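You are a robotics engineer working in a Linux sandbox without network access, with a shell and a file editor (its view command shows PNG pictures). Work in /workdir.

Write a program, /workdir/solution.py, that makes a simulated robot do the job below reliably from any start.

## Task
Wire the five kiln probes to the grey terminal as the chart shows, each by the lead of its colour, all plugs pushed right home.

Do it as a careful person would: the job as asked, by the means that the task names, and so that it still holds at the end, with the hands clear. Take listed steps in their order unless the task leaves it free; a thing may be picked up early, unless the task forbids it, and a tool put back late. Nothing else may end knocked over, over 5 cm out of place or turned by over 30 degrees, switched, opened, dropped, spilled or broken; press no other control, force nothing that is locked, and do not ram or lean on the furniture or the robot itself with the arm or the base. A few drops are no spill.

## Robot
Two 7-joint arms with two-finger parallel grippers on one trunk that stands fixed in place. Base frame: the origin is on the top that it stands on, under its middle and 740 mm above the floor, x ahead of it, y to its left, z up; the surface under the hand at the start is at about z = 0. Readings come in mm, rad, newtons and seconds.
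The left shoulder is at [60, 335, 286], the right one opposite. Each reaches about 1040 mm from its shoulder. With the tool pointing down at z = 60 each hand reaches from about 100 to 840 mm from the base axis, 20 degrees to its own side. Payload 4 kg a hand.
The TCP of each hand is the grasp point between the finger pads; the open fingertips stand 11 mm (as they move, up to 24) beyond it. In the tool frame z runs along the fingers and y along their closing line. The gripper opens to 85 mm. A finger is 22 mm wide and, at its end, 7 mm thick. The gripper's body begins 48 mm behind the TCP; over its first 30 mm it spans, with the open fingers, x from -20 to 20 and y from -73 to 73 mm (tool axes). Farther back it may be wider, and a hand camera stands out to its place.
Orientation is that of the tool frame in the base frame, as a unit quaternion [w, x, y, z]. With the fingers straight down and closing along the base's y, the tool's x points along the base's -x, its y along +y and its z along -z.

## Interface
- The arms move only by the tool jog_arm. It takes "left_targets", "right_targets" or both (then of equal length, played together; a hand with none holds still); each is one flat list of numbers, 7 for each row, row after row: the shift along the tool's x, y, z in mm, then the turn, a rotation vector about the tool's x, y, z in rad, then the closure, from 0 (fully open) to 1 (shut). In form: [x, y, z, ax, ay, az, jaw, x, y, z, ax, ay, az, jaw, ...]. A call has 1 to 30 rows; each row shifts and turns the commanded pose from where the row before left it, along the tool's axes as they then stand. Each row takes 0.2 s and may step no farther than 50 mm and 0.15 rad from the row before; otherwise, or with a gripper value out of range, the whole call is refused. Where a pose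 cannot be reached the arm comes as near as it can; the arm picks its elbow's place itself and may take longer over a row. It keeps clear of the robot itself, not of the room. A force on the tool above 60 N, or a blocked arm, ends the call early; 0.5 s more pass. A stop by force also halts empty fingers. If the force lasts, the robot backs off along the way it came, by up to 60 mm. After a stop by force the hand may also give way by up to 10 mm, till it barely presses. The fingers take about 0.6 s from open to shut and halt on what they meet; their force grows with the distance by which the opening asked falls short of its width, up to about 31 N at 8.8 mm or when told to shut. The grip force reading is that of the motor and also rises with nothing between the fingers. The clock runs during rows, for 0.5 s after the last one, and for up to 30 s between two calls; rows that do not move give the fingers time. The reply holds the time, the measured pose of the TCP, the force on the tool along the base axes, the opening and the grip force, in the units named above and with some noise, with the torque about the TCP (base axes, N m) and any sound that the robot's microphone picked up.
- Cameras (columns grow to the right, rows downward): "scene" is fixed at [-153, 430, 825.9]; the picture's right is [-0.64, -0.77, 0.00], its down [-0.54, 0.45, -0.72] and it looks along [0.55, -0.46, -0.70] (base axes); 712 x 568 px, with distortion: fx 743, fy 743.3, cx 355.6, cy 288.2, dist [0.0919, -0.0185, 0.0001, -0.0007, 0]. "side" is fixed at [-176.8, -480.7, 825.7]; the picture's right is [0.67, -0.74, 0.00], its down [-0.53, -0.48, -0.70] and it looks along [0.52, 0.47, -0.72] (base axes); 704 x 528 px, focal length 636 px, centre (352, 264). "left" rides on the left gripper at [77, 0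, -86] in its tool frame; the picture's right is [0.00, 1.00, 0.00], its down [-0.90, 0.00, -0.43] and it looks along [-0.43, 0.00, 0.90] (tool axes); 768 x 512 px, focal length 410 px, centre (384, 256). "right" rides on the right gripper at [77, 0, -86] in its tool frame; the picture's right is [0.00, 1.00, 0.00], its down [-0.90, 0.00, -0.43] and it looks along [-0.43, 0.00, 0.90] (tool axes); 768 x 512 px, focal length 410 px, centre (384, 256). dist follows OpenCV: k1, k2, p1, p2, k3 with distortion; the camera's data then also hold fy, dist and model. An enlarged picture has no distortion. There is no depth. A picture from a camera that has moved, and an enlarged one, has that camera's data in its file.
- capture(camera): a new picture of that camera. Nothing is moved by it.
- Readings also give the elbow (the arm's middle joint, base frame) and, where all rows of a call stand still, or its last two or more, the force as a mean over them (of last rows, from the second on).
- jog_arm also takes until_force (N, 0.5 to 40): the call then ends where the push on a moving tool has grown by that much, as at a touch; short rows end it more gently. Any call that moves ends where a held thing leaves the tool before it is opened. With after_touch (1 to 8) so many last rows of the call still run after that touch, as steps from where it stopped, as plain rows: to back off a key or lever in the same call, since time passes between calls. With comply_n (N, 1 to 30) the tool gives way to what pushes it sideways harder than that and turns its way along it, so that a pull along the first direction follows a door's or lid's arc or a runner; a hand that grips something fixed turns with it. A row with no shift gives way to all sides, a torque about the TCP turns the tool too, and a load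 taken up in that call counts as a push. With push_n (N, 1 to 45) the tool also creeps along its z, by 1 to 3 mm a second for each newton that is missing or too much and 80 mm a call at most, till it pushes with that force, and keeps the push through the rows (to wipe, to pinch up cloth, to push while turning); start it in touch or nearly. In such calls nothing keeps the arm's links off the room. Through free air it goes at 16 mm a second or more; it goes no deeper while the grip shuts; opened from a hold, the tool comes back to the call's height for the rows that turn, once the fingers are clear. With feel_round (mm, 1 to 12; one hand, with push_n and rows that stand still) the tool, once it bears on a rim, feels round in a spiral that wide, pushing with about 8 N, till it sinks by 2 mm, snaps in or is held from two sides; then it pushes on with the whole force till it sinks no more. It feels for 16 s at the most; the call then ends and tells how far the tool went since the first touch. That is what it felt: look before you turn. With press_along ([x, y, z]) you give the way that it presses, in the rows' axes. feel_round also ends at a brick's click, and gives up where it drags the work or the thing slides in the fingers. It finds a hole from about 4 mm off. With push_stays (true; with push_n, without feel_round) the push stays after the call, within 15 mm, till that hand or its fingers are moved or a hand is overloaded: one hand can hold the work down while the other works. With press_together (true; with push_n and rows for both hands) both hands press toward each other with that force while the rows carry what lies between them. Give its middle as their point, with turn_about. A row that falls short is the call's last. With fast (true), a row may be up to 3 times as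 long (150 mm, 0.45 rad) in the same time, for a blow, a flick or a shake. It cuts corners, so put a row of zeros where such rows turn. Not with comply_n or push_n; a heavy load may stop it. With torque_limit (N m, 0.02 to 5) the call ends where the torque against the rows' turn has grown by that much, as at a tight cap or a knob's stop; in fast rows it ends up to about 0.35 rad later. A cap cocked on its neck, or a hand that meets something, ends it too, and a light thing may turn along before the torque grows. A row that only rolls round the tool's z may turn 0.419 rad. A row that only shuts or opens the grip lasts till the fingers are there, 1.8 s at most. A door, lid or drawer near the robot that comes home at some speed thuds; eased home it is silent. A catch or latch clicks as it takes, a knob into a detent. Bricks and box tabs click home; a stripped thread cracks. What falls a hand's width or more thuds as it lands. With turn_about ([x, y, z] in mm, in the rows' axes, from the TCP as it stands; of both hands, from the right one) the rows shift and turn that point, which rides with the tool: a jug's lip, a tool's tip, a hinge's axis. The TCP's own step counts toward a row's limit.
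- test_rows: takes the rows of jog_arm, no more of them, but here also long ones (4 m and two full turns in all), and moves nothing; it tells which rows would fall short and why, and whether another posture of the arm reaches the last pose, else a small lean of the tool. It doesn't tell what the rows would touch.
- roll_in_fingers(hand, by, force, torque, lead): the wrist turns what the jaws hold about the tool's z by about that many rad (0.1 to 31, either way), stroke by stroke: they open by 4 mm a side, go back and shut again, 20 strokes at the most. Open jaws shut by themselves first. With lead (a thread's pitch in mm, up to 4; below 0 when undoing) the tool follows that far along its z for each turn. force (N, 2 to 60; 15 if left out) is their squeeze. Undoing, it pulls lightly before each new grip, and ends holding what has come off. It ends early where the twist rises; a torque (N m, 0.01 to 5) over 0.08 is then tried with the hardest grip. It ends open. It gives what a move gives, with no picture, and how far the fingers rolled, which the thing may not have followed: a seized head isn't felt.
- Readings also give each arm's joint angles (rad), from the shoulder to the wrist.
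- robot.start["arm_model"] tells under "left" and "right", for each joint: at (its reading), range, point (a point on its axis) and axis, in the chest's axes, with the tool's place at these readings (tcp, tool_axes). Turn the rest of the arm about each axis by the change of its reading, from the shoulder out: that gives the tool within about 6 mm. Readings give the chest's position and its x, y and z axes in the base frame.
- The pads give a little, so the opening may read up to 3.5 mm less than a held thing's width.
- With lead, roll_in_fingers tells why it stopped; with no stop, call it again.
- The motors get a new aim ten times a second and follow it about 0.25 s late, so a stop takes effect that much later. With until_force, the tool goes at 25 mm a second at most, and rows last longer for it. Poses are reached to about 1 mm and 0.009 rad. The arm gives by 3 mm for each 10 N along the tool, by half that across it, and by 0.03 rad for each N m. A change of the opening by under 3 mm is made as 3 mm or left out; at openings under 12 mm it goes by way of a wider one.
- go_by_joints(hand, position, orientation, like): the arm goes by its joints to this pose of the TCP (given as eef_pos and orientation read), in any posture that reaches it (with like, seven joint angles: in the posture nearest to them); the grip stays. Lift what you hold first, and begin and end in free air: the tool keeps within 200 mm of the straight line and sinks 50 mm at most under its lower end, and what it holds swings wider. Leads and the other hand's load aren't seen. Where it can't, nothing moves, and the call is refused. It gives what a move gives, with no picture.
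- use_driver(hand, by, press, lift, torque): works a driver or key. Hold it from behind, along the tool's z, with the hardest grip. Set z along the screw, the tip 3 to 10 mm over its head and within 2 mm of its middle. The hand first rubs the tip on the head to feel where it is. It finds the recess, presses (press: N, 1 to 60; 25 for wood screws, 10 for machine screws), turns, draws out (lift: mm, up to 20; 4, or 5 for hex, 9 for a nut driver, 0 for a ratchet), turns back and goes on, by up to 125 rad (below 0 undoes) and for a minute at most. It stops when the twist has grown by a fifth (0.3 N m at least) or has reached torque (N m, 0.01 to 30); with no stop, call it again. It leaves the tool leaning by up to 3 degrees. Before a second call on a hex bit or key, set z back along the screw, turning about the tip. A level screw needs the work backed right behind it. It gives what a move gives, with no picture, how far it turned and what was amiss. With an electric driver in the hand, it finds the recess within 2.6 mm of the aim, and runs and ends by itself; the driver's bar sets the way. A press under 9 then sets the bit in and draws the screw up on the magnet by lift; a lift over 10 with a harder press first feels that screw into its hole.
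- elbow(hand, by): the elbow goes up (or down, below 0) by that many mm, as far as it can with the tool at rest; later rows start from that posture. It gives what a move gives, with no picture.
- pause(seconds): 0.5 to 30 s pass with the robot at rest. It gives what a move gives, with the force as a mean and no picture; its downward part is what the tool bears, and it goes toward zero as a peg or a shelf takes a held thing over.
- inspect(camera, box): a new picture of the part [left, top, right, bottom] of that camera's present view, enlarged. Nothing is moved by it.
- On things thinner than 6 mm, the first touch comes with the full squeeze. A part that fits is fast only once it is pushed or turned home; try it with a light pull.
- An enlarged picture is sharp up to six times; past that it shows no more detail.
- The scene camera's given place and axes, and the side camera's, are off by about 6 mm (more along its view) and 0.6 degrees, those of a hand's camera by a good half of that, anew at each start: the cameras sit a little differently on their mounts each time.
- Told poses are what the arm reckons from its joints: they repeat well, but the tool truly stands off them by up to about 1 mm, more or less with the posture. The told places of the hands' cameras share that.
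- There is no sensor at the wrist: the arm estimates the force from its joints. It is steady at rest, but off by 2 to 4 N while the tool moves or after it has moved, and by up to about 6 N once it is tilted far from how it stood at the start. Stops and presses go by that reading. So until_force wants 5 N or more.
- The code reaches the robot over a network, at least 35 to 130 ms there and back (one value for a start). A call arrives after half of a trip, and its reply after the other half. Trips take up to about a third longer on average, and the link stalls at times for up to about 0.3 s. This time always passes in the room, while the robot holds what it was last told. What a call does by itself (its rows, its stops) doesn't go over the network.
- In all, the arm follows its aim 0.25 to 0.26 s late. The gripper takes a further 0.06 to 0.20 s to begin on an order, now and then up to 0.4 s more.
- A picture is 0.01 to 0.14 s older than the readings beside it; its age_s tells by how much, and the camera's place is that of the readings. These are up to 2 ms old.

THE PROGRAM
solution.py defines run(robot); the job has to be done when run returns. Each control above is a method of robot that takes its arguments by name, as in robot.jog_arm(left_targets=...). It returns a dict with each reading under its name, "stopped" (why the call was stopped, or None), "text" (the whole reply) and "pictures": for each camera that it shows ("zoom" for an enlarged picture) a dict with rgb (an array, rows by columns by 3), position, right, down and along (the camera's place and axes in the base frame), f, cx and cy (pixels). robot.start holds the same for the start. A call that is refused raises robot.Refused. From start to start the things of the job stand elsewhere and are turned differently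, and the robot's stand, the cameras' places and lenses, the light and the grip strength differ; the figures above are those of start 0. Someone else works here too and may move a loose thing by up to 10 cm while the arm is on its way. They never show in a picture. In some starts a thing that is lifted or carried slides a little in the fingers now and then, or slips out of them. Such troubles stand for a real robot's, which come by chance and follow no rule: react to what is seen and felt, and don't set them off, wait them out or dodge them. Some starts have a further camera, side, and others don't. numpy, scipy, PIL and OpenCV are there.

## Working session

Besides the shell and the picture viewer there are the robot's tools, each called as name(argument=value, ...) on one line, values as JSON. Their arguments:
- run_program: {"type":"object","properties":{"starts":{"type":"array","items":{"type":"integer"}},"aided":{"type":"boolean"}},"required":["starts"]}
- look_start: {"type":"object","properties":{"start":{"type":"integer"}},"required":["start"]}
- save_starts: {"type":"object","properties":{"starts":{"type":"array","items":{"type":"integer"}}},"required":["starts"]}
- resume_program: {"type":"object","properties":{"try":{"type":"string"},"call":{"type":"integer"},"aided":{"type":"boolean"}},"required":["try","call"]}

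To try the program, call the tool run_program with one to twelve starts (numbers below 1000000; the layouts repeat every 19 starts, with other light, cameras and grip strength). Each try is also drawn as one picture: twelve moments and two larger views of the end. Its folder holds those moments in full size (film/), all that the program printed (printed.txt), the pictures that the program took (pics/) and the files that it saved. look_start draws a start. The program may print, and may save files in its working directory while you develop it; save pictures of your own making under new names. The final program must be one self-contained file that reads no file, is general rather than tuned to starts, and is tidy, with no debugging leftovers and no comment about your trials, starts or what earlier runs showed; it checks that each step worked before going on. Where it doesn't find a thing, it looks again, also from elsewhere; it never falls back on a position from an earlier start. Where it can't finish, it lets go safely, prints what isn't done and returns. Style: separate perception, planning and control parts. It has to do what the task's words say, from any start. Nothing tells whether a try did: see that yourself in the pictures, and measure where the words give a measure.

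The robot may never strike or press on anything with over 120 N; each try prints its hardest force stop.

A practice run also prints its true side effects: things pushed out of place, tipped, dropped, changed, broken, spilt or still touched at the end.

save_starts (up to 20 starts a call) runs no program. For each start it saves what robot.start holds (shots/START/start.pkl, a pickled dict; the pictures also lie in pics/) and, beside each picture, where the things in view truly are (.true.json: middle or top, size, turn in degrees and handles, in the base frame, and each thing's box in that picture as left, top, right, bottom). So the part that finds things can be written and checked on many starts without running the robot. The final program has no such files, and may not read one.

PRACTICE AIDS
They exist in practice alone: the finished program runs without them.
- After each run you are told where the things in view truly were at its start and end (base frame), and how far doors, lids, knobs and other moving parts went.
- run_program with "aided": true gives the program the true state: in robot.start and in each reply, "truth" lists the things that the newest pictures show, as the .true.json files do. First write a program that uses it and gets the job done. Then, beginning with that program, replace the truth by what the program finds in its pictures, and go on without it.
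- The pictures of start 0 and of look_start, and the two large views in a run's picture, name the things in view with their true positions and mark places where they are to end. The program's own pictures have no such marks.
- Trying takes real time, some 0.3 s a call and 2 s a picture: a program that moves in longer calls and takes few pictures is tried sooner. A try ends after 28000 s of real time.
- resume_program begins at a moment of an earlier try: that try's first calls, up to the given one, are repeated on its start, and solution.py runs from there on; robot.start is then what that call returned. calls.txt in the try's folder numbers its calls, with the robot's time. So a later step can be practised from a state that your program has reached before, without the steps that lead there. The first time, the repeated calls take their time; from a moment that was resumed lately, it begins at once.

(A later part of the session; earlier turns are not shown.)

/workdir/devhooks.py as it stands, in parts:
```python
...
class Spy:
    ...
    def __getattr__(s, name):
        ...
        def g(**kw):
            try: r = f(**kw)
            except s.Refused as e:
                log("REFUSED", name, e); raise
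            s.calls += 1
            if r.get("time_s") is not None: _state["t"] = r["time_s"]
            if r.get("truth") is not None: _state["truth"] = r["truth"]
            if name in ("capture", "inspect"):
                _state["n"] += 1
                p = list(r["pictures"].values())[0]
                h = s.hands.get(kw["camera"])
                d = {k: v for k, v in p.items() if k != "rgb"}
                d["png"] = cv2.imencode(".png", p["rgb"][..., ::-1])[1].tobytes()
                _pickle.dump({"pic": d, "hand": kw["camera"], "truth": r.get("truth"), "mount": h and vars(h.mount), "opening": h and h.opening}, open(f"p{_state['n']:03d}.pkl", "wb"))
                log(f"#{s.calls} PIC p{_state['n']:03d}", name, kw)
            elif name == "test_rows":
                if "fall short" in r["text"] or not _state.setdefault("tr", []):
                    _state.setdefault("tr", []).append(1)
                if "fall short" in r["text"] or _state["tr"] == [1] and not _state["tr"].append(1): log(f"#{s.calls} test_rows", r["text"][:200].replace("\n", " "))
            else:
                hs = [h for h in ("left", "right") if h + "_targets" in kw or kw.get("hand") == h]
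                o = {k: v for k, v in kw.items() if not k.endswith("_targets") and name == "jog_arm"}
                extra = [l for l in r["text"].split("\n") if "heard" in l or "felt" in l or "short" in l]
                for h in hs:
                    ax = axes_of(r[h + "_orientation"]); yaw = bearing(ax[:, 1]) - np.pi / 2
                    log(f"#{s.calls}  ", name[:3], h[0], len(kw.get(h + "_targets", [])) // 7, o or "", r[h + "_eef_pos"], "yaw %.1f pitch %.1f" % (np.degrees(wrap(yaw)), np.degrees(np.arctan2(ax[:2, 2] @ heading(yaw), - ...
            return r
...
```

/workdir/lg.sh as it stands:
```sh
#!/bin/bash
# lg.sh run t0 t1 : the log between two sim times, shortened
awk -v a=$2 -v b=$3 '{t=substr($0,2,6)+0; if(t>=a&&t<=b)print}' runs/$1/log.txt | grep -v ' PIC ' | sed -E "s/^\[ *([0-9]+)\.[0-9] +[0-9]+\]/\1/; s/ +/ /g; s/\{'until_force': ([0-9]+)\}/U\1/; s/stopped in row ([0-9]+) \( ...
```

View /workdir/view/b.png

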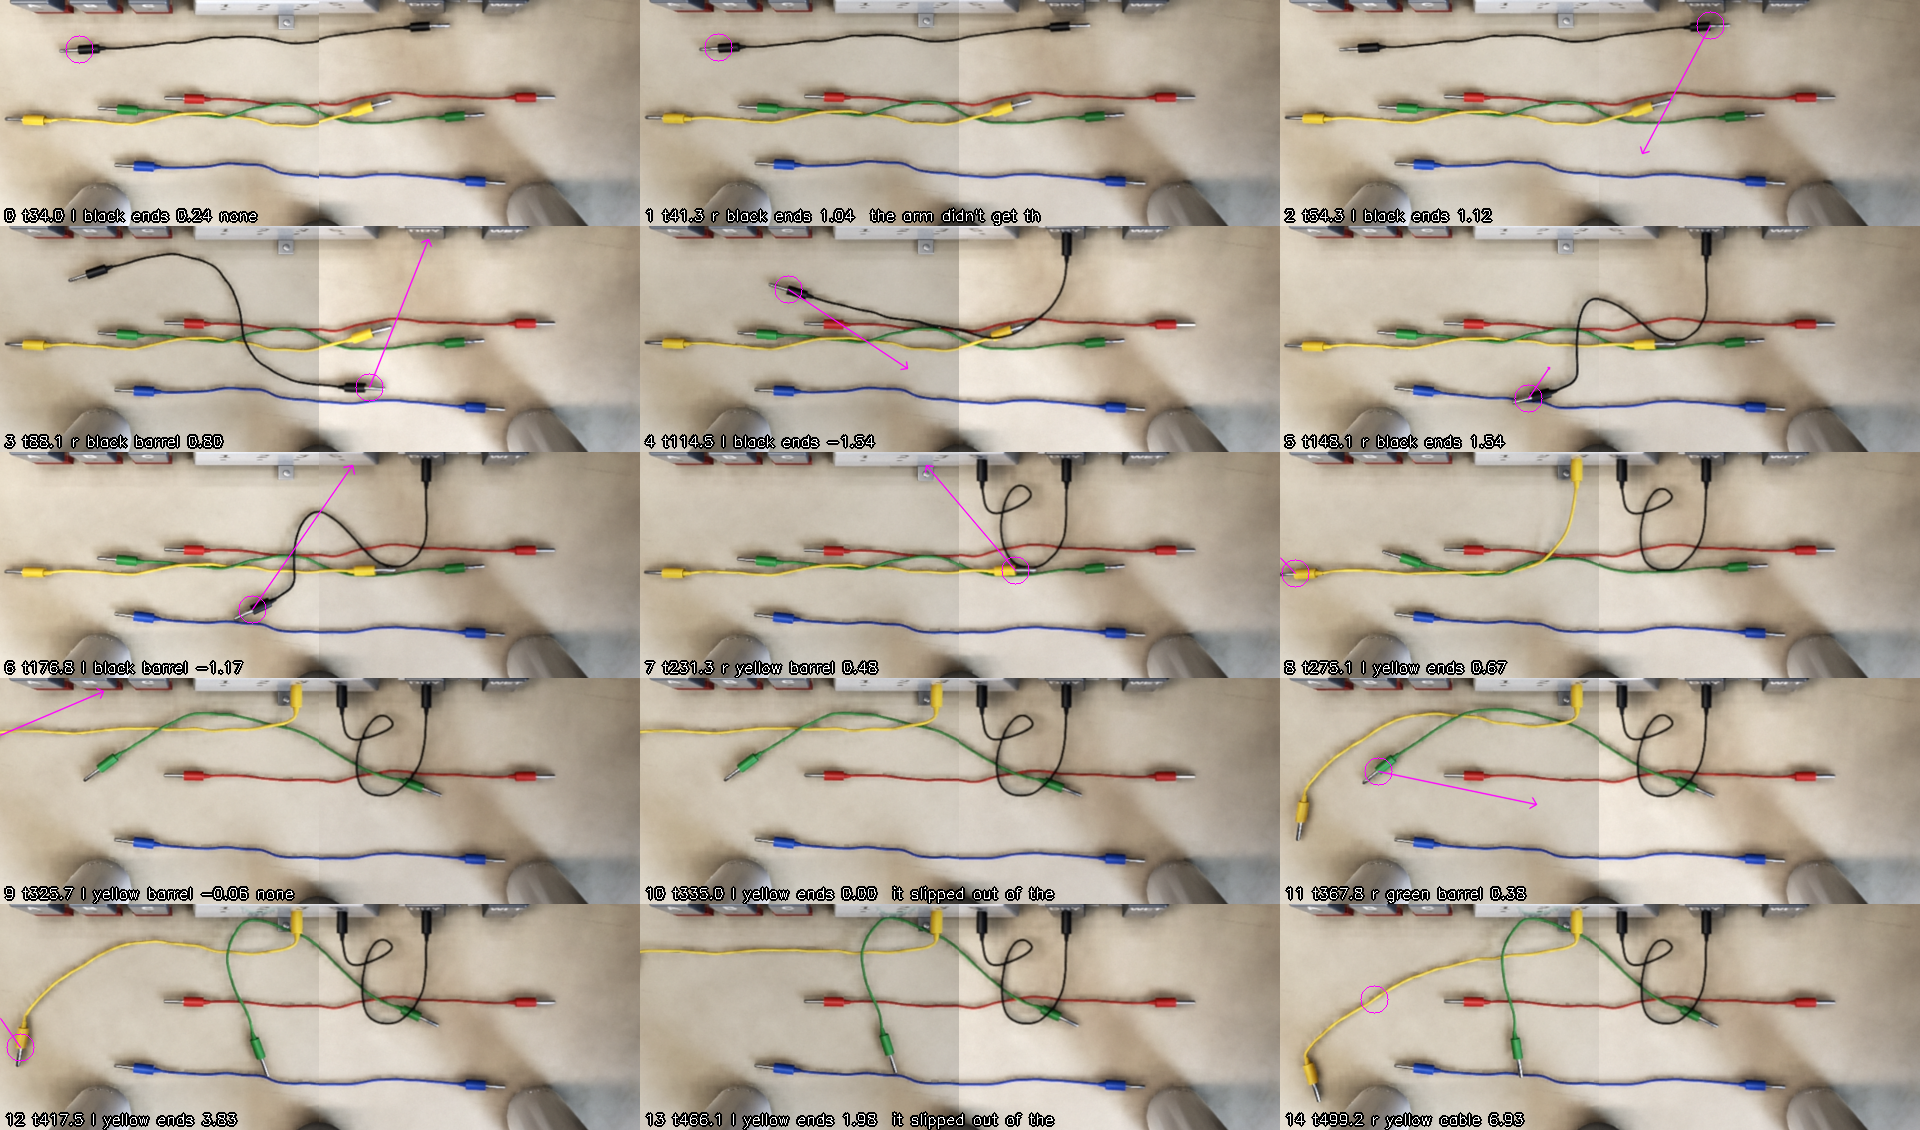

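View /workdir/view/a.png

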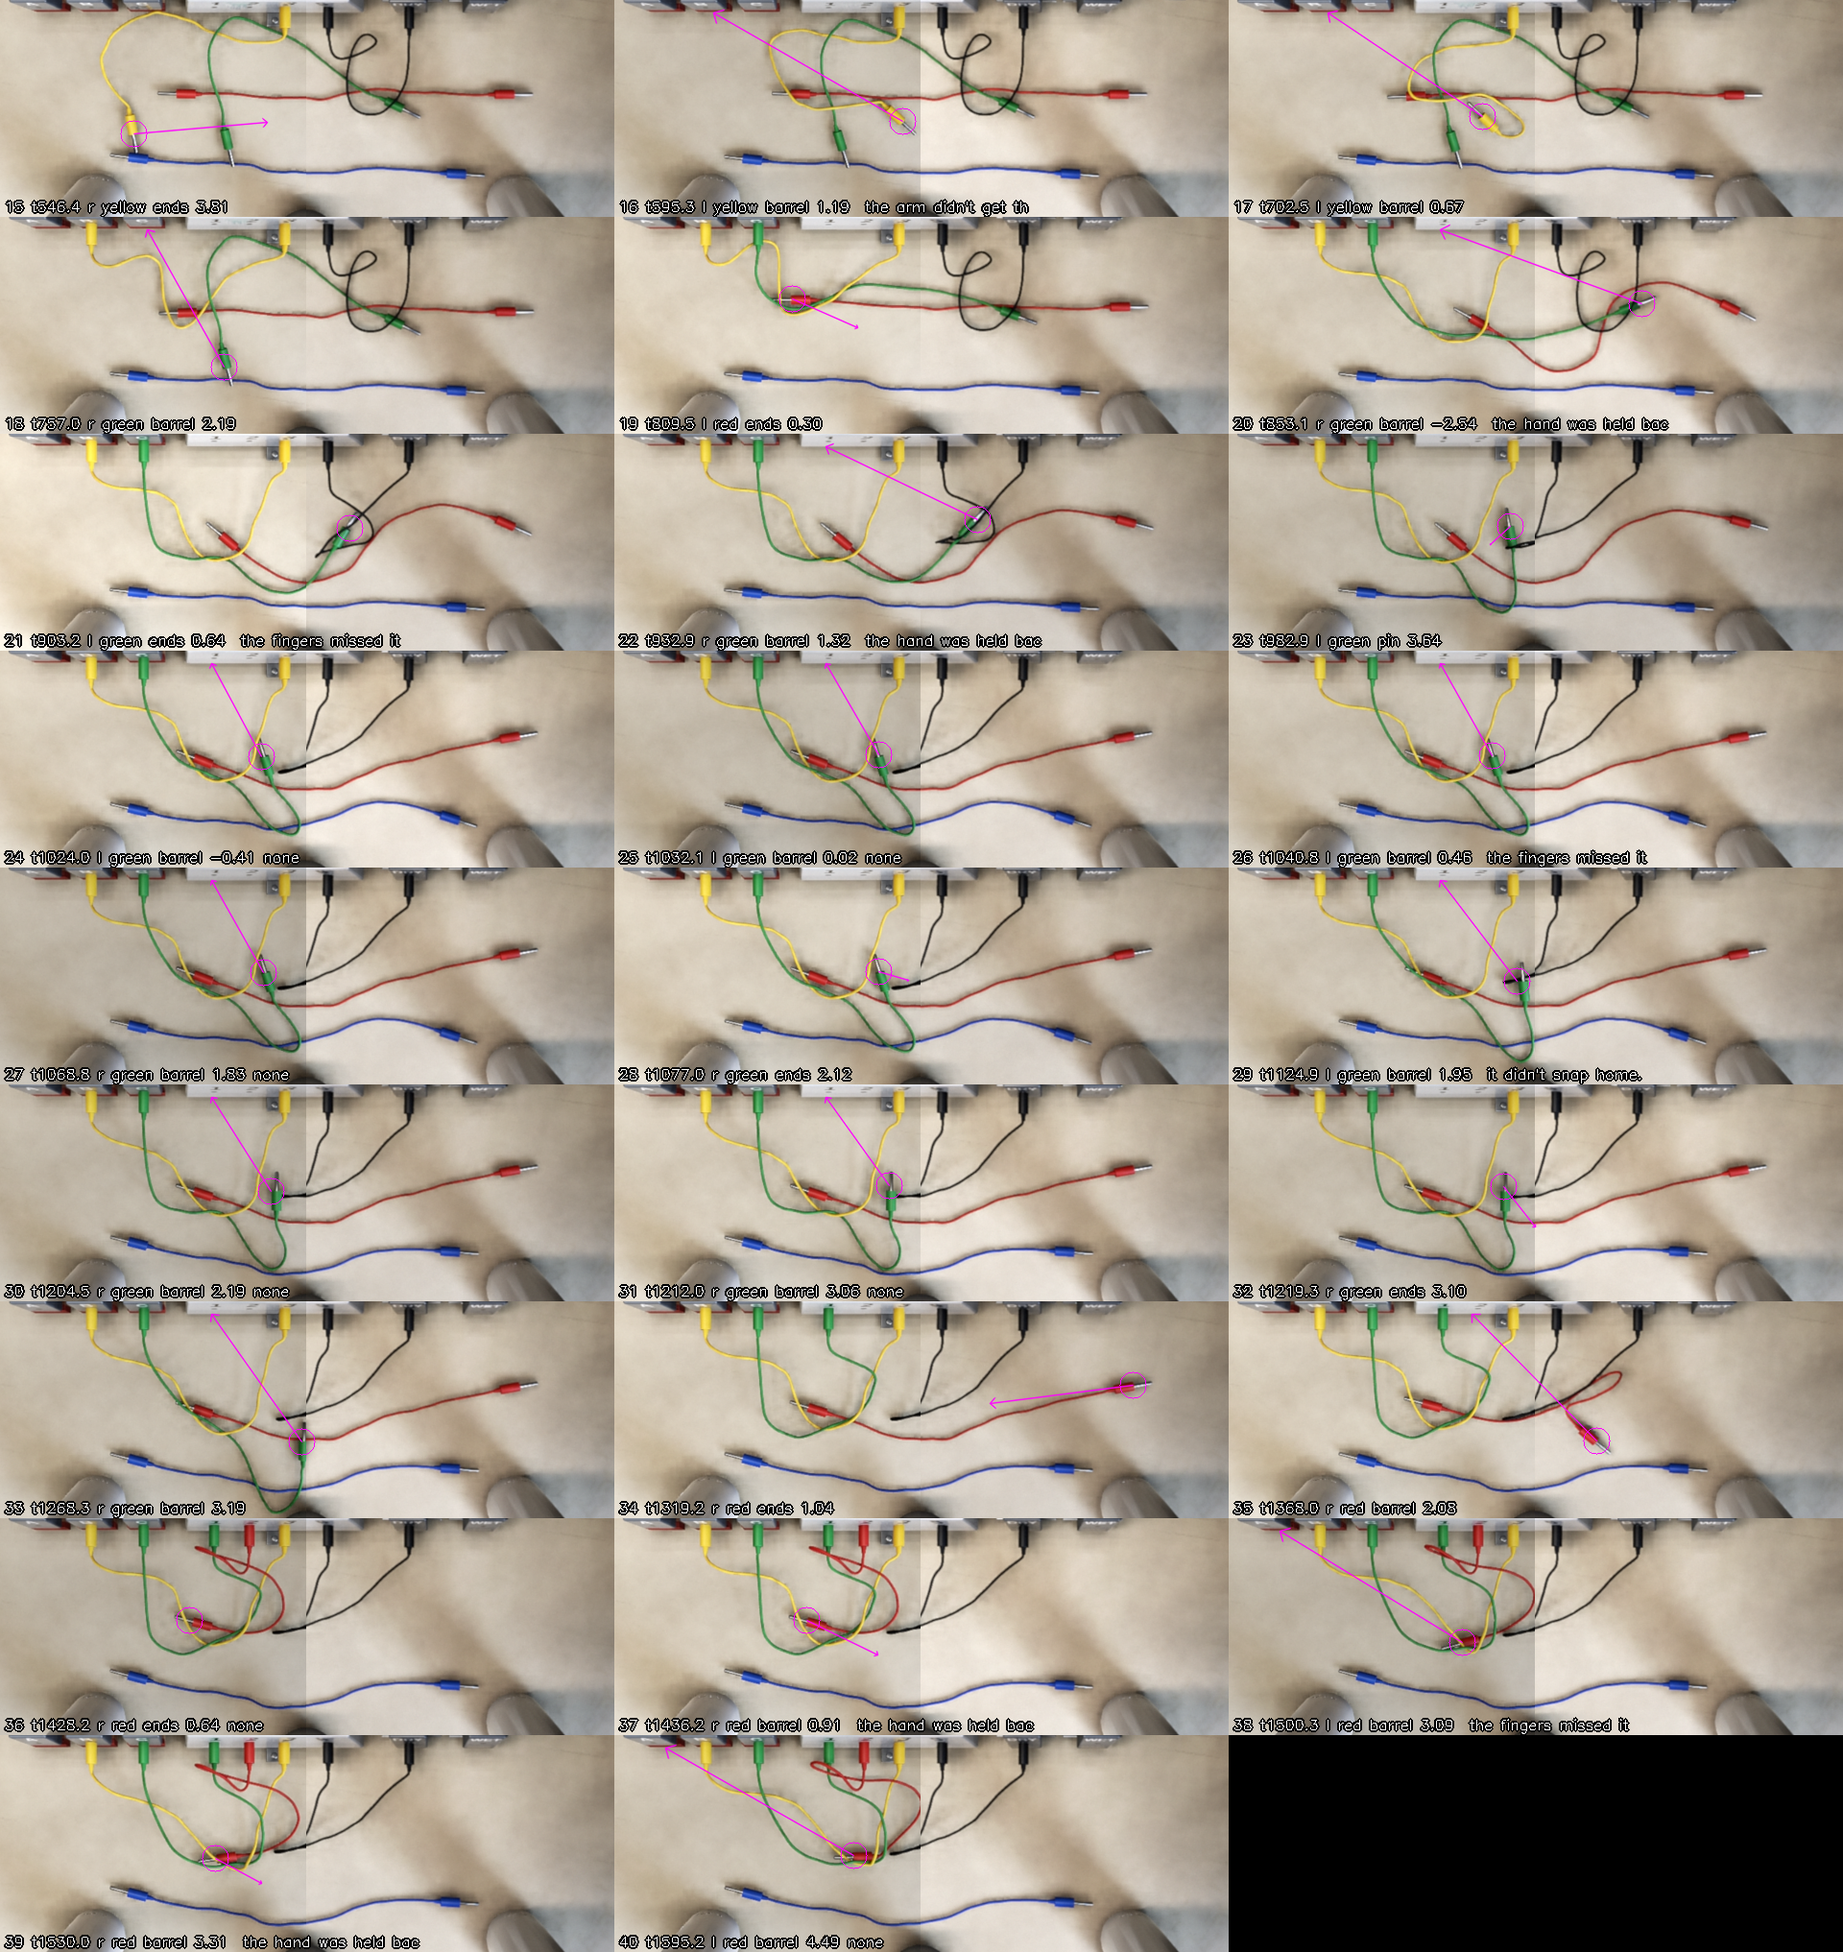

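```bash
cd /workdir && W=200 ./lg.sh 013_start50 1150 1186 | sed -E 's/the force on the tool change/force/' | cut -c1-140; grep -E 'STEP|CLOSE' runs/013_start56/log.txt | grep -A1 'black' | sed -E 's/\| seen.*//' | cut -c1-150 | tail -n 12; grep -E 'CLOSE' runs/013_start41/log.txt | head -3 | cut -c1-150
```

```text
1151 #475 jog l 9 U20 [291.3, 151.0, 69.2] yaw 0.2 pitch 0.0 F [1.3, -0.5, 0.3] op 14.8 36.0 
1151 HOLD 22.2 17.8 3.5 sup 0.59 prior 19.7 19.7 p104
1151 MOUTH [359.76 150.34] was [357.32 150.45] TRUE green plug [303.0, 151.0, 57.0] rel [-11.7 -0.1 12.2] tilt 91
1153 #477 jog l 2 [302.9, 151.2, 67.4] yaw 0.3 pitch -1.7 F [0.9, 0.6, -0.5] op 14.8 35.6 
1154 #478 jog l 5 U15 [314.4, 151.4, 66.3] yaw -0.1 pitch -2.2 F [-7.1, -2.2, -1.0] op 14.8 36.3 
1156 #479 jog l 15 U25 [323.3, 150.4, 66.0] yaw -0.4 pitch -2.2 F [-2.0, -1.1, -4.3] op 14.8 36.1 STOP6 force 
1158 #480 jog l 13 U18 [323.5, 150.5, 66.1] yaw -0.3 pitch -2.3 F [-1.1, -0.4, -3.3] op 14.8 35.7 STOP4 force 
1159 #481 jog l 1 [323.5, 150.3, 67.2] yaw 0.1 pitch -1.8 F [-0.6, 0.1, -0.5] op 24.5 0.1 
1160 #482 jog l 1 [322.4, 150.3, 66.9] yaw 0.1 pitch -1.8 F [-0.1, 0.2, -0.5] op 24.5 0.0 
1161 #483 jog l 1 [322.4, 150.0, 68.4] yaw 0.1 pitch -1.8 F [-0.1, 0.0, -0.1] op 14.8 36.2 
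1163 #484 jog l 13 U30 [325.9, 150.5, 67.2] yaw -0.6 pitch -3.9 F [3.0, 0.6, 0.3] op 14.8 35.8 STOP7 force 
1165 #485 jog l 12 U18 [326.1, 150.7, 67.1] yaw -1.0 pitch -4.2 F [-1.0, 1.0, -0.1] op 14.8 36.2 STOP5 force 
1166 #486 jog l 1 [326.0, 150.6, 66.3] yaw -1.0 pitch -3.9 F [-0.8, 1.0, -0.5] op 23.5 0.0 
1167 #487 jog l 1 [325.5, 150.5, 66.5] yaw -1.0 pitch -3.9 F [0.0, 1.0, -0.6] op 23.5 0.0 
1168 #488 jog l 1 [325.4, 150.3, 66.6] yaw -0.7 pitch -3.8 F [-0.4, 0.5, -0.2] op 14.8 36.5 
1171 #489 jog l 12 U35 [343.8, 150.4, 65.1] yaw -0.6 pitch -4.4 F [-0.1, -0.3, -0.7] op 14.8 36.0 STOP11 force 
1173 #490 jog l 7 U18 [343.8, 150.3, 65.2] yaw -0.7 pitch -4.2 F [0.1, 0.3, -0.6] op 14.8 35.9 STOP4 force 
1174 #491 jog l 1 [343.8, 150.8, 66.8] yaw -0.7 pitch -3.8 F [0.4, 0.7, -0.4] op 24.5 0.0 
1175 #492 jog l 1 [336.8, 150.1, 66.7] yaw -0.7 pitch -3.7 F [1.5, 1.8, 0.5] op 24.5 0.0 
1176 #493 jog l 1 [336.8, 150.2, 66.7] yaw -0.6 pitch -3.8 F [1.4, 1.6, 0.4] op 14.8 35.3 
1176 PRINT The green plug needs another try: it didn't snap home.
1178 #494 jog l 3 [292.6, 150.5, 67.1] yaw -0.7 pitch -3.6 F [1.5, -0.1, 0.2] op 14.8 35.8 
1184 #495 jog l 6 U20 [189.8, 50.6, 60.5] yaw -0.5 pitch -0.3 F [1.3, 0.7, 0.5] op 14.8 35.9 
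[ 581.4  1409] CLOSE none p068 black(264,-107,-26;0.4)
[ 586.1  1418] STEP right black barrel at [ 264. -107.] yaw -26 turn 0 pitch 0 aside 0 -> [ 460. -201.] cost 1.11 risk 0.14 p070 
[ 591.2  1422] CLOSE none p071 black(238,-94,154;0.6)
[ 595.0  1431] STEP right black neck at [238. -94.] yaw 154 turn 180 pitch 0 aside 0 -> None cost 2.49 risk 0.00 p073 
[ 601.4  1435] CLOSE none p074 black(263,-107,-26;0.5) black(317,-83,92;0.4)
[ 605.3  1443] STEP right black barrel at [ 263. -107.] yaw -26 turn 0 pitch 0 aside 0 -> [ 460. -201.] cost 1.54 risk 0.11 p076 
[ 610.8  1447] CLOSE none p077 black(237,-95,156;0.5)
[ 613.9  1454] STEP left black ends at [145. 631.] yaw 113 turn -90 pitch 0 aside 0 -> None cost 2.84 risk 0.00 p079 
[ 620.5  1459] CLOSE none p080 black(179,563,-0;0.8) black(112,671,-180;0.7) black(86,671,180;0.7)
[ 624.8  1467] STEP left black barrel at [237. -95.] yaw 156 turn 0 pitch 0 aside 0 -> [ 460. -201.] cost 2.73 risk 0.00 p082 
[ 632.9  1474] CLOSE [238.27 -93.97] yaw 154 score 0.37 TRUE black plug [242.0, -95.0, 8.0] rel [-13.9  -1.2 122.6] tilt 88
[ 680.2  1548] STEP left blue barrel at [250.  65.] yaw 77 turn 0 pitch 0 aside 0 -> [ 460. -151.] cost 0.65 risk 0.01 p086 
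[  29.4    52] CLOSE [ 329.22 -146.06] yaw -93 score 1.00 TRUE black plug [328.0, -140.0, 7.0] rel [-14.1   0.5 122.7] tilt 90
[  56.3   106] CLOSE [330.27 256.2 ] yaw 75 score 0.94 TRUE black plug [330.0, 254.0, 8.0] rel [-16.7  -0.2 121.8] tilt 90
[ 100.7   199] CLOSE [214.38 -49.06] yaw -1 score 0.71 TRUE black plug [207.0, -49.0, 11.0] rel [-21.    1.3 120.4] tilt 91
```

```bash
cd /workdir && wc -l src/*.py && cat build.sh && cat src/a_head.py src/b_view.py
```

```text
  113 src/a_head.py
  158 src/b_view.py
  113 src/c_sockets.py
   86 src/d_chart.py
  183 src/e_table.py
   53 src/f_held.py
  298 src/g_plan.py
  148 src/h_hand.py
  394 src/i_job.py
 1546 total
#!/bin/bash
# build.sh final | dev [extra files]
cd /workdir
if [ "$1" = final ]; then cat src/[a-y]_*.py > solution.py; else shift; cat src/[a-y]_*.py "$@" devhooks.py > solution.py; fi
python3 -m py_compile solution.py && wc -l solution.py
"""Wire the kiln probes to the terminal as the wiring chart shows.

The hand cameras find the sockets, read the chart and map the leads. Each plug
is taken by its barrel from above, lined up with its socket in the hand camera
and pushed until it snaps home. A plug that can't be taken where it lies is
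first moved to a free place. Lengths are in mm, angles in rad, forces in N.
"""
from collections import Counter
from contextlib import suppress
from dataclasses import dataclass, replace
from functools import cached_property, lru_cache, partial
from itertools import islice, product

import cv2
import numpy as np
from scipy import ndimage, optimize
from scipy.spatial.transform import Rotation

# The leads. Distances along a plug count from its shoulder, where the pin begins.
COLOURS = ("red", "yellow", "green", "blue", "black")
BARREL_LENGTH, BARREL_RADIUS = 30.0, 7.5
PIN_LENGTH, PIN_RADIUS = 30.0, 3.0
SLEEVE_LENGTH = 10.0
CABLE_LENGTH = 455.0

# The terminal and the probes.
SOCKET_HEIGHT, SOCKET_PITCH = 50.0, 50.0
CASE_HEIGHT = 86.0

# The robot.
SIDES = {"left": 1.0, "right": -1.0}
PAD_HALF_WIDTH, PAD_THICKNESS = 11.0, 7.0
FULL_OPENING = 85.0
TIP_OPEN, TIP_SHUT, OPEN_PAD_END = 11.0, 24.0, 8.0
SHOULDER, WRIST_LENGTH, WRIST_REACH = (60.0, 335.0, 286.0), 310.0, (260.0, 715.0)
EASY_JOINTS = (-0.2, 0.5, -0.8, 1.2, 0.1, 1.9, 2.5)
WRIST_MIDDLE, WRIST_SWING = np.radians(135), np.radians(155)
MOST_ROWS = 30
FORWARD, UP = np.array([1.0, 0.0, 0.0]), np.array([0.0, 0.0, 1.0])


# ---------------------------------------------------------------------------
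# Geometry
# ---------------------------------------------------------------------------

def heading(yaw):
    return np.array([np.cos(yaw), np.sin(yaw)])


def across(yaw):
    return np.array([-np.sin(yaw), np.cos(yaw)])


def bearing(vector):
    return float(np.arctan2(vector[1], vector[0]))


def wrap(angle):
    return (angle + np.pi) % (2 * np.pi) - np.pi


def distance(a, b):
    return np.linalg.norm(np.subtract(a, b), axis=-1)


def ramp(value, none, full):
    """0 up to one bound, 1 from the other on, and rising evenly between them."""
    return np.clip((value - none) / (full - none), 0, 1)


def at_height(xy, z):
    xy = np.asarray(xy, float)[..., :2]
    return np.concatenate([xy, np.full(xy.shape[:-1] + (1,), float(z))], axis=-1)


def rectangle(x0, x1, y0, y1, step=1.0):
    """Points that fill a rectangle."""
    xs = np.linspace(x0, x1, int(round((x1 - x0) / step)) + 1)
    ys = np.linspace(y0, y1, int(round((y1 - y0) / step)) + 1)
    return np.stack(np.meshgrid(xs, ys), axis=-1).reshape(-1, 2)


def mesh(low, high, cell):
    """The points of a plane grid, as an array over its first and second coordinate."""
    return np.stack(np.meshgrid(*(np.arange(a, b, cell) for a, b in zip(low, high)), indexing="ij"), axis=-1)


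def place(points, origin, yaw):
    """Plane points turned by yaw and shifted; origin and yaw may be arrays of poses."""
    c, s = np.cos(np.asarray(yaw))[..., None], np.sin(np.asarray(yaw))[..., None]
    x, y = points[:, 0], points[:, 1]
    return np.stack([c * x - s * y, s * x + c * y], axis=-1) + np.asarray(origin)[..., None, :]


def tool_axes(yaw, pitch=0.0):
    """Fingers down with the camera behind them, leaning forward by pitch."""
    return Rotation.from_euler("ZY", [yaw, -pitch]).as_matrix() @ np.diag([-1.0, 1.0, -1.0])


def tip_length(opening):
    """How far the fingertips stand beyond the TCP."""
    return TIP_SHUT - (TIP_SHUT - TIP_OPEN) * (opening / FULL_OPENING) ** 3


def wrist_yaw(side, yaw):
    """The yaw as an angle within the turn that this side's wrist can make."""
    return side * (WRIST_MIDDLE + wrap(side * yaw - WRIST_MIDDLE))


def axes_of(quaternion):
    return Rotation.from_quat(np.roll(quaternion, -1)).as_matrix()


# ---------------------------------------------------------------------------
# Perception: cameras
# ---------------------------------------------------------------------------

def lookup(image, pixels):
    """Bilinear samples of an image at (column, row) places of any array shape."""
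    flat = np.asarray(pixels, np.float32).reshape(-1, 2)
    padded = np.pad(flat, ((0, -len(flat) % 1024), (0, 0))).reshape(-1, 1024, 2)
    values = cv2.remap(image, padded, None, cv2.INTER_LINEAR)
    values = values.reshape((-1,) + image.shape[2:])[:len(flat)]
    return values.reshape(np.shape(pixels)[:-1] + image.shape[2:])


# How each lead's red, green and blue compare with those of the table.
TINTS = {"red": (0.96, 0.24, 0.25), "yellow": (1.10, 1.04, 0.37),
         "green": (0.24, 0.74, 0.38), "blue": (0.19, 0.38, 1.03)}


def chroma(tint):
    level = np.mean(tint, axis=-1, keepdims=True)
    return (tint - level) / (level + 0.15)


def colour_shares(tint):
    """How far each pixel has each lead's colour, from 0 to 1, along a new last axis."""
    own = chroma(tint)
    full = chroma(np.array(list(TINTS.values()), np.float32))
    strength = np.linalg.norm(full, axis=-1)
    along = own @ (full.T / strength)
    alike = along / (np.linalg.norm(own, axis=-1, keepdims=True) + 1e-6)
    shares = ramp(along / strength, 0.25, 0.65) * ramp(alike, 0.8, 0.9)
    shares *= ramp(tint.max(axis=-1, keepdims=True), 0.25, 0.45)
    level = tint.mean(axis=-1)
    shares[..., COLOURS.index("yellow")] *= ramp(level, 0.4, 0.6)
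    # Black plastic is very dark, or bluish where it shines. Shadows are warm.
    cool = (tint[..., 2] - tint[..., 0]) / (level + 0.1)
    black = ramp(np.clip(0.55 + 1.5 * cool, 0.25, 0.8) - level, 0, 0.15) * ramp(cool, 0.55, 0.45)
    black *= ramp(shares.max(axis=-1), 0.5, 0)
    return np.concatenate([shares, black[..., None]], axis=-1).astype(np.float32)


class Mount:
    """Where a hand's camera sits on its tool."""

    def __init__(self, picture, tcp, axes):
        self.axes = np.array([picture["right"], picture["down"], picture["along"]]) @ axes
        self.told = (np.asarray(picture["position"]) - tcp) @ axes
        self.error = np.zeros(3)
        self.focal, self.centre = picture["f"], np.array([picture["cx"], picture["cy"]])
        self.size = np.shape(picture["rgb"])[1::-1]

    def box_round(self, points):
        """The part of the camera's view that holds these points of the tool's frame."""
        local = (points - self.told - self.error) @ self.axes.T
        pixels = local[:, :2] / np.maximum(local[:, 2:], 1.0) * self.focal + self.centre
        low = np.clip(pixels.min(axis=0), 0, np.subtract(self.size, 32))
        high = np.clip(pixels.max(axis=0), low + 32, self.size)
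        return [int(round(v)) for v in (*low, *high)]


class View:
    """A hand camera's picture, with the poses of the camera and its tool."""

    def __init__(self, picture, mount, opening):
        self.opening = opening
        self.rgb = np.asarray(picture["rgb"], np.float32)
        self.focal = picture["f"]
        self.centre = np.array([picture["cx"], picture["cy"]]) - 0.5
        self.axes = np.array([picture["right"], picture["down"], picture["along"]])
        self.tool = self.axes.T @ mount.axes
        self.tcp = np.asarray(picture["position"]) - self.tool @ mount.told
        self.origin = self.from_tool(mount.told + mount.error)

    def from_tool(self, points):
        return np.asarray(points) @ self.tool.T + self.tcp

    def project(self, points):
        local = (np.asarray(points) - self.origin) @ self.axes.T
        return local[..., :2] / np.maximum(local[..., 2:], 1.0) * self.focal + self.centre

    def sample(self, points):
        return lookup(self.rgb, self.project(points))

    def frames(self, points, margin=1.0):
        """Whether the points are in the picture."""
        pixels = self.project(points)
        return ((pixels > margin) & (pixels < np.subtract(self.rgb.shape[1::-1], 1 + margin))).all(axis=-1)

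    def shows(self, points):
        """Whether the points are in the picture and clear of the fingers."""
        fingertips = self.project(self.from_tool([PAD_HALF_WIDTH, 0, tip_length(self.opening)]))
        return self.frames(points) & (self.project(points)[..., 1] < fingertips[1])

    def through(self, points, z):
        """Where the lines of sight through the points reach the height z."""
        rays = np.asarray(points) - self.origin
        return self.origin + rays * (z - self.origin[2]) / rays[..., 2:]


class Edges:
    """Rates how well short line pieces, given in the tool's frame, lie on a picture's edges."""

    def __init__(self, view, blur):
        self.view = view
        smooth = cv2.GaussianBlur(np.sqrt(view.rgb + 4), (0, 0), blur)
        self.slopes = [cv2.Sobel(smooth, cv2.CV_32F, *order) * blur / 8 for order in ((1, 0), (0, 1))]

    def support(self, starts, ends):
        a, b = (self.view.project(self.view.from_tool(p)) for p in (starts, ends))
        along = (b - a) / distance(a, b)[..., None]
        by_column, by_row = (lookup(slope, (a + b) / 2) for slope in self.slopes)
        crossing = np.linalg.norm(by_row * along[..., :1] - by_column * along[..., 1:], axis=-1)
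        running = np.linalg.norm(by_column * along[..., :1] + by_row * along[..., 1:], axis=-1)
        strength = np.maximum(crossing - 0.5 * running, 0)
        return (strength / (strength + 0.6)).mean(axis=-1)


def line_pieces(*lines):
    """Start and end points of the pieces of some polylines."""
    return np.vstack([line[:-1] for line in lines]), np.vstack([line[1:] for line in lines])


def grid(*ranges):
    return np.stack(np.meshgrid(*ranges), axis=-1).reshape(-1, len(ranges))


def ranked(score, trials):
    """The trials, the best first. They are rated a batch at a time, which spares memory."""
    batches = np.array_split(trials, len(trials) // 500 + 1)
    return trials[np.argsort(-np.concatenate([score(batch) for batch in batches]))]


def climb(score, start, steps):
    """The nearest maximum of a score and its value."""
    simplex = np.vstack([start, start + np.diag(steps)])
    best = optimize.minimize(lambda p: -score(p), start, method="Nelder-Mead",
                             options={"initial_simplex": simplex, "xatol": 0.01, "fatol": 1e-5})
    return best.x, -best.fun


def mount_error(views):
    """How far a camera truly is from its assumed place, by the outline of the open pads."""
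    lines = []
    for side in SIDES.values():
        inner, outer = side * FULL_OPENING / 2, side * (FULL_OPENING / 2 + PAD_THICKNESS)
        corners = [(PAD_HALF_WIDTH, outer, -8), (PAD_HALF_WIDTH, outer, 0), (PAD_HALF_WIDTH, inner, 0),
                   (-PAD_HALF_WIDTH, inner, 0), (-PAD_HALF_WIDTH, inner, -30)]
        lines += [np.linspace(a, b, 9) + OPEN_PAD_END * UP for a, b in zip(corners, corners[1:])]
    starts, ends = line_pieces(*lines)

    def rating(all_edges, errors):
        return sum(edges.support(starts - errors[..., None, :], ends - errors[..., None, :]) for edges in all_edges)

    rough, sharp = ([Edges(view, blur) for view in views] for blur in (2.0, 1.0))
    trials = grid(*[np.arange(-12, 12.1, 0.8)] * 3)
    return climb(partial(rating, sharp), ranked(partial(rating, rough), trials)[0], [0.4] * 3)[0]
```

```bash
cd /workdir && cat src/e_table.py
```

```text
# ---------------------------------------------------------------------------
# Perception: leads on the table
# ---------------------------------------------------------------------------

@dataclass(eq=False)
class Plug:
    """A loose plug: the place of its shoulder and the way its pin points."""
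    colour: str
    xy: np.ndarray
    yaw: float
    score: float = 0.0
    table: "TableMap" = None

    def at(self, along, aside=0.0):
        return self.xy + along * heading(self.yaw) + aside * across(self.yaw)

    @property
    def middle(self):
        return self.at(-BARREL_LENGTH / 2)

    def spine(self):
        """Points along the plug and the raised start of its cable, and its radius at each."""
        along = np.arange(-BARREL_LENGTH - 25, PIN_LENGTH, 3.0)
        on_barrel = (along > 3 - BARREL_LENGTH) & (along < -3)
        return self.at(along[:, None]), np.where(on_barrel, BARREL_RADIUS, PIN_RADIUS)

    def cover(self, first, last):
        """How surely another cable lies across a stretch of the plug, from 0 to 1."""
        along = np.arange(first, last)
        lines = self.at(along[:, None], np.array([-11.0, -2.0, 0.0, 2.0, 11.0])[:, None, None])
        worst = 0.0
        for colour in set(COLOURS) - {self.colour}:
            share = self.table.read(self.table.shares[colour], lines)
            crossing = share[1:-1].mean(axis=0)
            if colour == "black":  # A plug has dark parts and a shadow too, but not on both its sides.
                crossing = np.minimum(crossing, ndimage.maximum_filter1d(share[[0, -1]], 21).min(axis=0))
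            worst = max(worst, ndimage.uniform_filter1d(crossing, 3).max())
        return float(worst)


class TableMap:
    """A part of the table from above, with the share of each lead's colour in each cell."""

    def __init__(self, view, low, high, cell, hides=None, level=BARREL_RADIUS):
        self.low, self.middle, self.cell = np.array(low, float), np.add(low, high) / 2, cell
        points = at_height(mesh(low, high, cell), level)
        seen = view.shows(points) & ~(hides(view, points) if hides else np.False_)
        rgb = view.sample(points)
        self.seen = seen.astype(np.float32)
        tint = rgb / self.bare_table(rgb, seen)
        shares = colour_shares(tint)
        shares[..., -1] = np.maximum(shares[..., -1], self.black_lines(tint, shares[..., :-1].max(axis=-1)))
        shares *= self.seen[..., None]
        self.shares = dict(zip(COLOURS, np.moveaxis(shares, -1, 0).copy()))
        self.clutter = shares.max(axis=-1)

    def bare_table(self, rgb, seen):
        """The colour that the table would have in each cell with nothing on it."""
        stride = int(round(5 / self.cell))
        coarse, known = rgb[::stride, ::stride], seen[::stride, ::stride]
        if known.sum() < 100:
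            return np.full(3, 255, np.float32)
        usual = np.median(coarse[known], axis=0)
        coarse = np.where(known[..., None], coarse, usual).astype(np.uint8)
        local = cv2.blur(cv2.medianBlur(coarse, 15).astype(np.float32), (5, 5))
        return np.maximum(cv2.resize(local, rgb.shape[1::-1]), 0.4 * usual)

    def black_lines(self, tint, coloured):
        """The share of thin black cable, which blurs to a colourless line that is darker than both its sides."""
        def disc(width):
            return cv2.getStructuringElement(cv2.MORPH_ELLIPSE, (int(width / self.cell) | 1,) * 2)

        smooth = cv2.GaussianBlur(tint, (0, 0), 0.6 / self.cell)
        sides = cv2.morphologyEx(smooth, cv2.MORPH_CLOSE, disc(9))
        dip = 1 - smooth / np.maximum(sides, 0.5)
        least, most = dip.min(axis=-1), dip.max(axis=-1)
        share = ramp(least, 0.2, 0.4) * ramp(least / (most + 1e-6), 0.7, 0.8) * ramp(sides.mean(axis=-1), 0.45, 0.55)
        return share * ramp(cv2.dilate(coloured, disc(4)), 0.5, 0.0)

    def read(self, layer, points):
        return lookup(layer, ((points - self.low) / self.cell)[..., ::-1])

    @cached_property
    def plugs(self):
        """The plugs on the map, but for faint black ones that are only the pin or the shadow of another."""
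        found = [plug for colour in COLOURS for plug in self.plugs_of(colour)]
        return [plug for plug in found if plug.colour != "black" or plug.score > 0.7
                or all(distance(plug.middle, other.spine()[0]).min() > 16 for other in found
                       if other.score > plug.score)]

    def plugs_of(self, colour):
        share = self.shares[colour]
        bulk = cv2.GaussianBlur(share, (0, 0), 4.5 / self.cell)
        peaks = np.argwhere((bulk > 0.55) & (bulk == cv2.dilate(bulk, np.ones((int(12 / self.cell),) * 2))))
        peaks = sorted(peaks, key=lambda peak: -bulk[tuple(peak)])[:8]
        return distinct([self.fit_plug(colour, self.low + self.cell * peak) for peak in peaks])

    def fit_plug(self, colour, near):
        """The plug whose barrel best covers the patch of colour at that place."""
        half = BARREL_LENGTH / 2
        barrel = rectangle(1 - half, half - 1, -6.5, 6.5, 2.0)
        outline = rectangle(-half - 5, half + 5, 5.0, 11.0, 2.0)
        flank = outline[(np.abs(outline) > (half + 1, 8.5)).any(axis=1)]

        def cover(part, pose, layer=self.shares[colour]):
            return self.read(layer, place(part, pose[..., :2], pose[..., 2])).mean(axis=-1)

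        def fit(pose):
            return cover(barrel, pose) - (cover(flank, pose) + cover(-flank, pose)) / 2

        trials = grid(*[np.arange(-9, 9.1, 3)] * 2, np.radians(np.arange(0, 180, 12))) + (*near, 0)
        pose, _ = climb(fit, ranked(fit, trials)[0], [1.5, 1.5, 0.1])
        ahead, behind = (self.cable_towards(colour, pose[:2], pose[2] + turn) for turn in (0, np.pi))
        yaw = wrap(pose[2] + (np.pi if ahead > behind else 0))
        score = cover(barrel, pose) - max(cover(flank, pose), cover(-flank, pose))
        score *= min(1.0, 0.4 + 2 * abs(ahead - behind)) * cover(np.vstack([flank, -flank]), pose, self.seen) ** 2
        return Plug(colour, pose[:2] + half * heading(yaw), yaw, float(score), self)

    def stretches(self, colour):
        """Straight pieces of that colour's cable, each given as a plug lying there, both ways round."""
        share = self.shares[colour]
        cells = np.argwhere(cv2.GaussianBlur(share, (0, 0), 1.5 / self.cell) > 0.45) * self.cell + self.low
        line = rectangle(-18, 18, -1, 1, 2.0)
        asides, yaws = grid(np.arange(-4, 4.1, 1.0), np.radians(np.arange(0, 180, 5))).T
        found = []
        for near in cells[np.unique(cells // 25, axis=0, return_index=True)[1]]:
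            middles = near + asides[:, None] * across(yaws).T
            on, left, right = (self.read(share, place(line + (0, shift), middles, yaws)).mean(axis=-1)
                               for shift in (0, 7, -7))
            scores = on - np.maximum(left, right)
            best = np.argmax(scores)
            if scores[best] > 0.6:
                found += [Plug(colour, middles[best] + BARREL_LENGTH / 2 * heading(yaw), yaw, scores[best], self)
                          for yaw in (yaws[best], yaws[best] - np.pi)]
        return found

    def cable_towards(self, colour, middle, yaw):
        """How well a cable of that colour leaves a barrel in that direction."""
        lengths = np.arange(35.0 if colour == "black" else 20.0, 76.0, 2.5)  # A pin may look black too.
        slants, bends = grid(np.linspace(-0.2, 0.2, 7), np.linspace(-0.008, 0.008, 9)).T[..., None]
        aside = slants * lengths + bends * np.maximum(lengths - 25, 0) ** 2
        on, left, right = (self.read(self.shares[colour], middle + lengths[:, None] * heading(yaw)
                                     + (aside[..., None] + shift) * across(yaw)) for shift in (0, 8, -8))
        return (on - np.maximum(left, right)).mean(axis=-1).max()


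def barrel_ends(view, sockets, face):
    """For each socket with a barrel of its colour before it, how far before the face that barrel ends."""
    barrel, behind = rectangle(1, 17, -6, 6), rectangle(-6, -1, 5, 7)
    trials = grid(np.arange(-60, -20, 0.5), np.arange(-6, 6.1, 1.0))
    ends = {}
    for socket in sockets:
        mouth = np.array([face, socket.xy[1]])
        table = TableMap(view, mouth - (130, 100), mouth + (-1, 100), 0.5, level=SOCKET_HEIGHT)
        inside, left, right = (table.read(table.shares[socket.colour], trials[:, None] + part + mouth).mean(axis=-1)
                               for part in (barrel, behind, behind * (1, -1)))
        score = inside - (left + right) / 2
        if score.max() > 0.4:
            ends[socket] = -trials[np.argmax(score), 0]
    return ends


def distinct(plugs):
    """The plugs, the surest first, with each one named once."""
    kept = []
    for plug in sorted(plugs, key=lambda plug: -plug.score):
        if plug.score > 0.35 and all(distance(plug.middle, other.middle) > 14 for other in kept):
            kept.append(plug)
    return kept


def loose_plugs(tables, close_looks, row):
    """Of each colour as many plugs as sockets are empty. A close look overrules the maps near its middle."""
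    seen = [plug for table in tables for plug in table.plugs]
    for table in close_looks:
        seen = [plug for plug in seen if distance(plug.middle, table.middle) > 30]
        seen += [plug for plug in table.plugs if distance(plug.middle, table.middle) <= 30]
    plugs = []
    for colour in COLOURS:
        plugs += distinct(plug for plug in seen if plug.colour == colour)[:len(row.empty(colour))]
    return plugs
```

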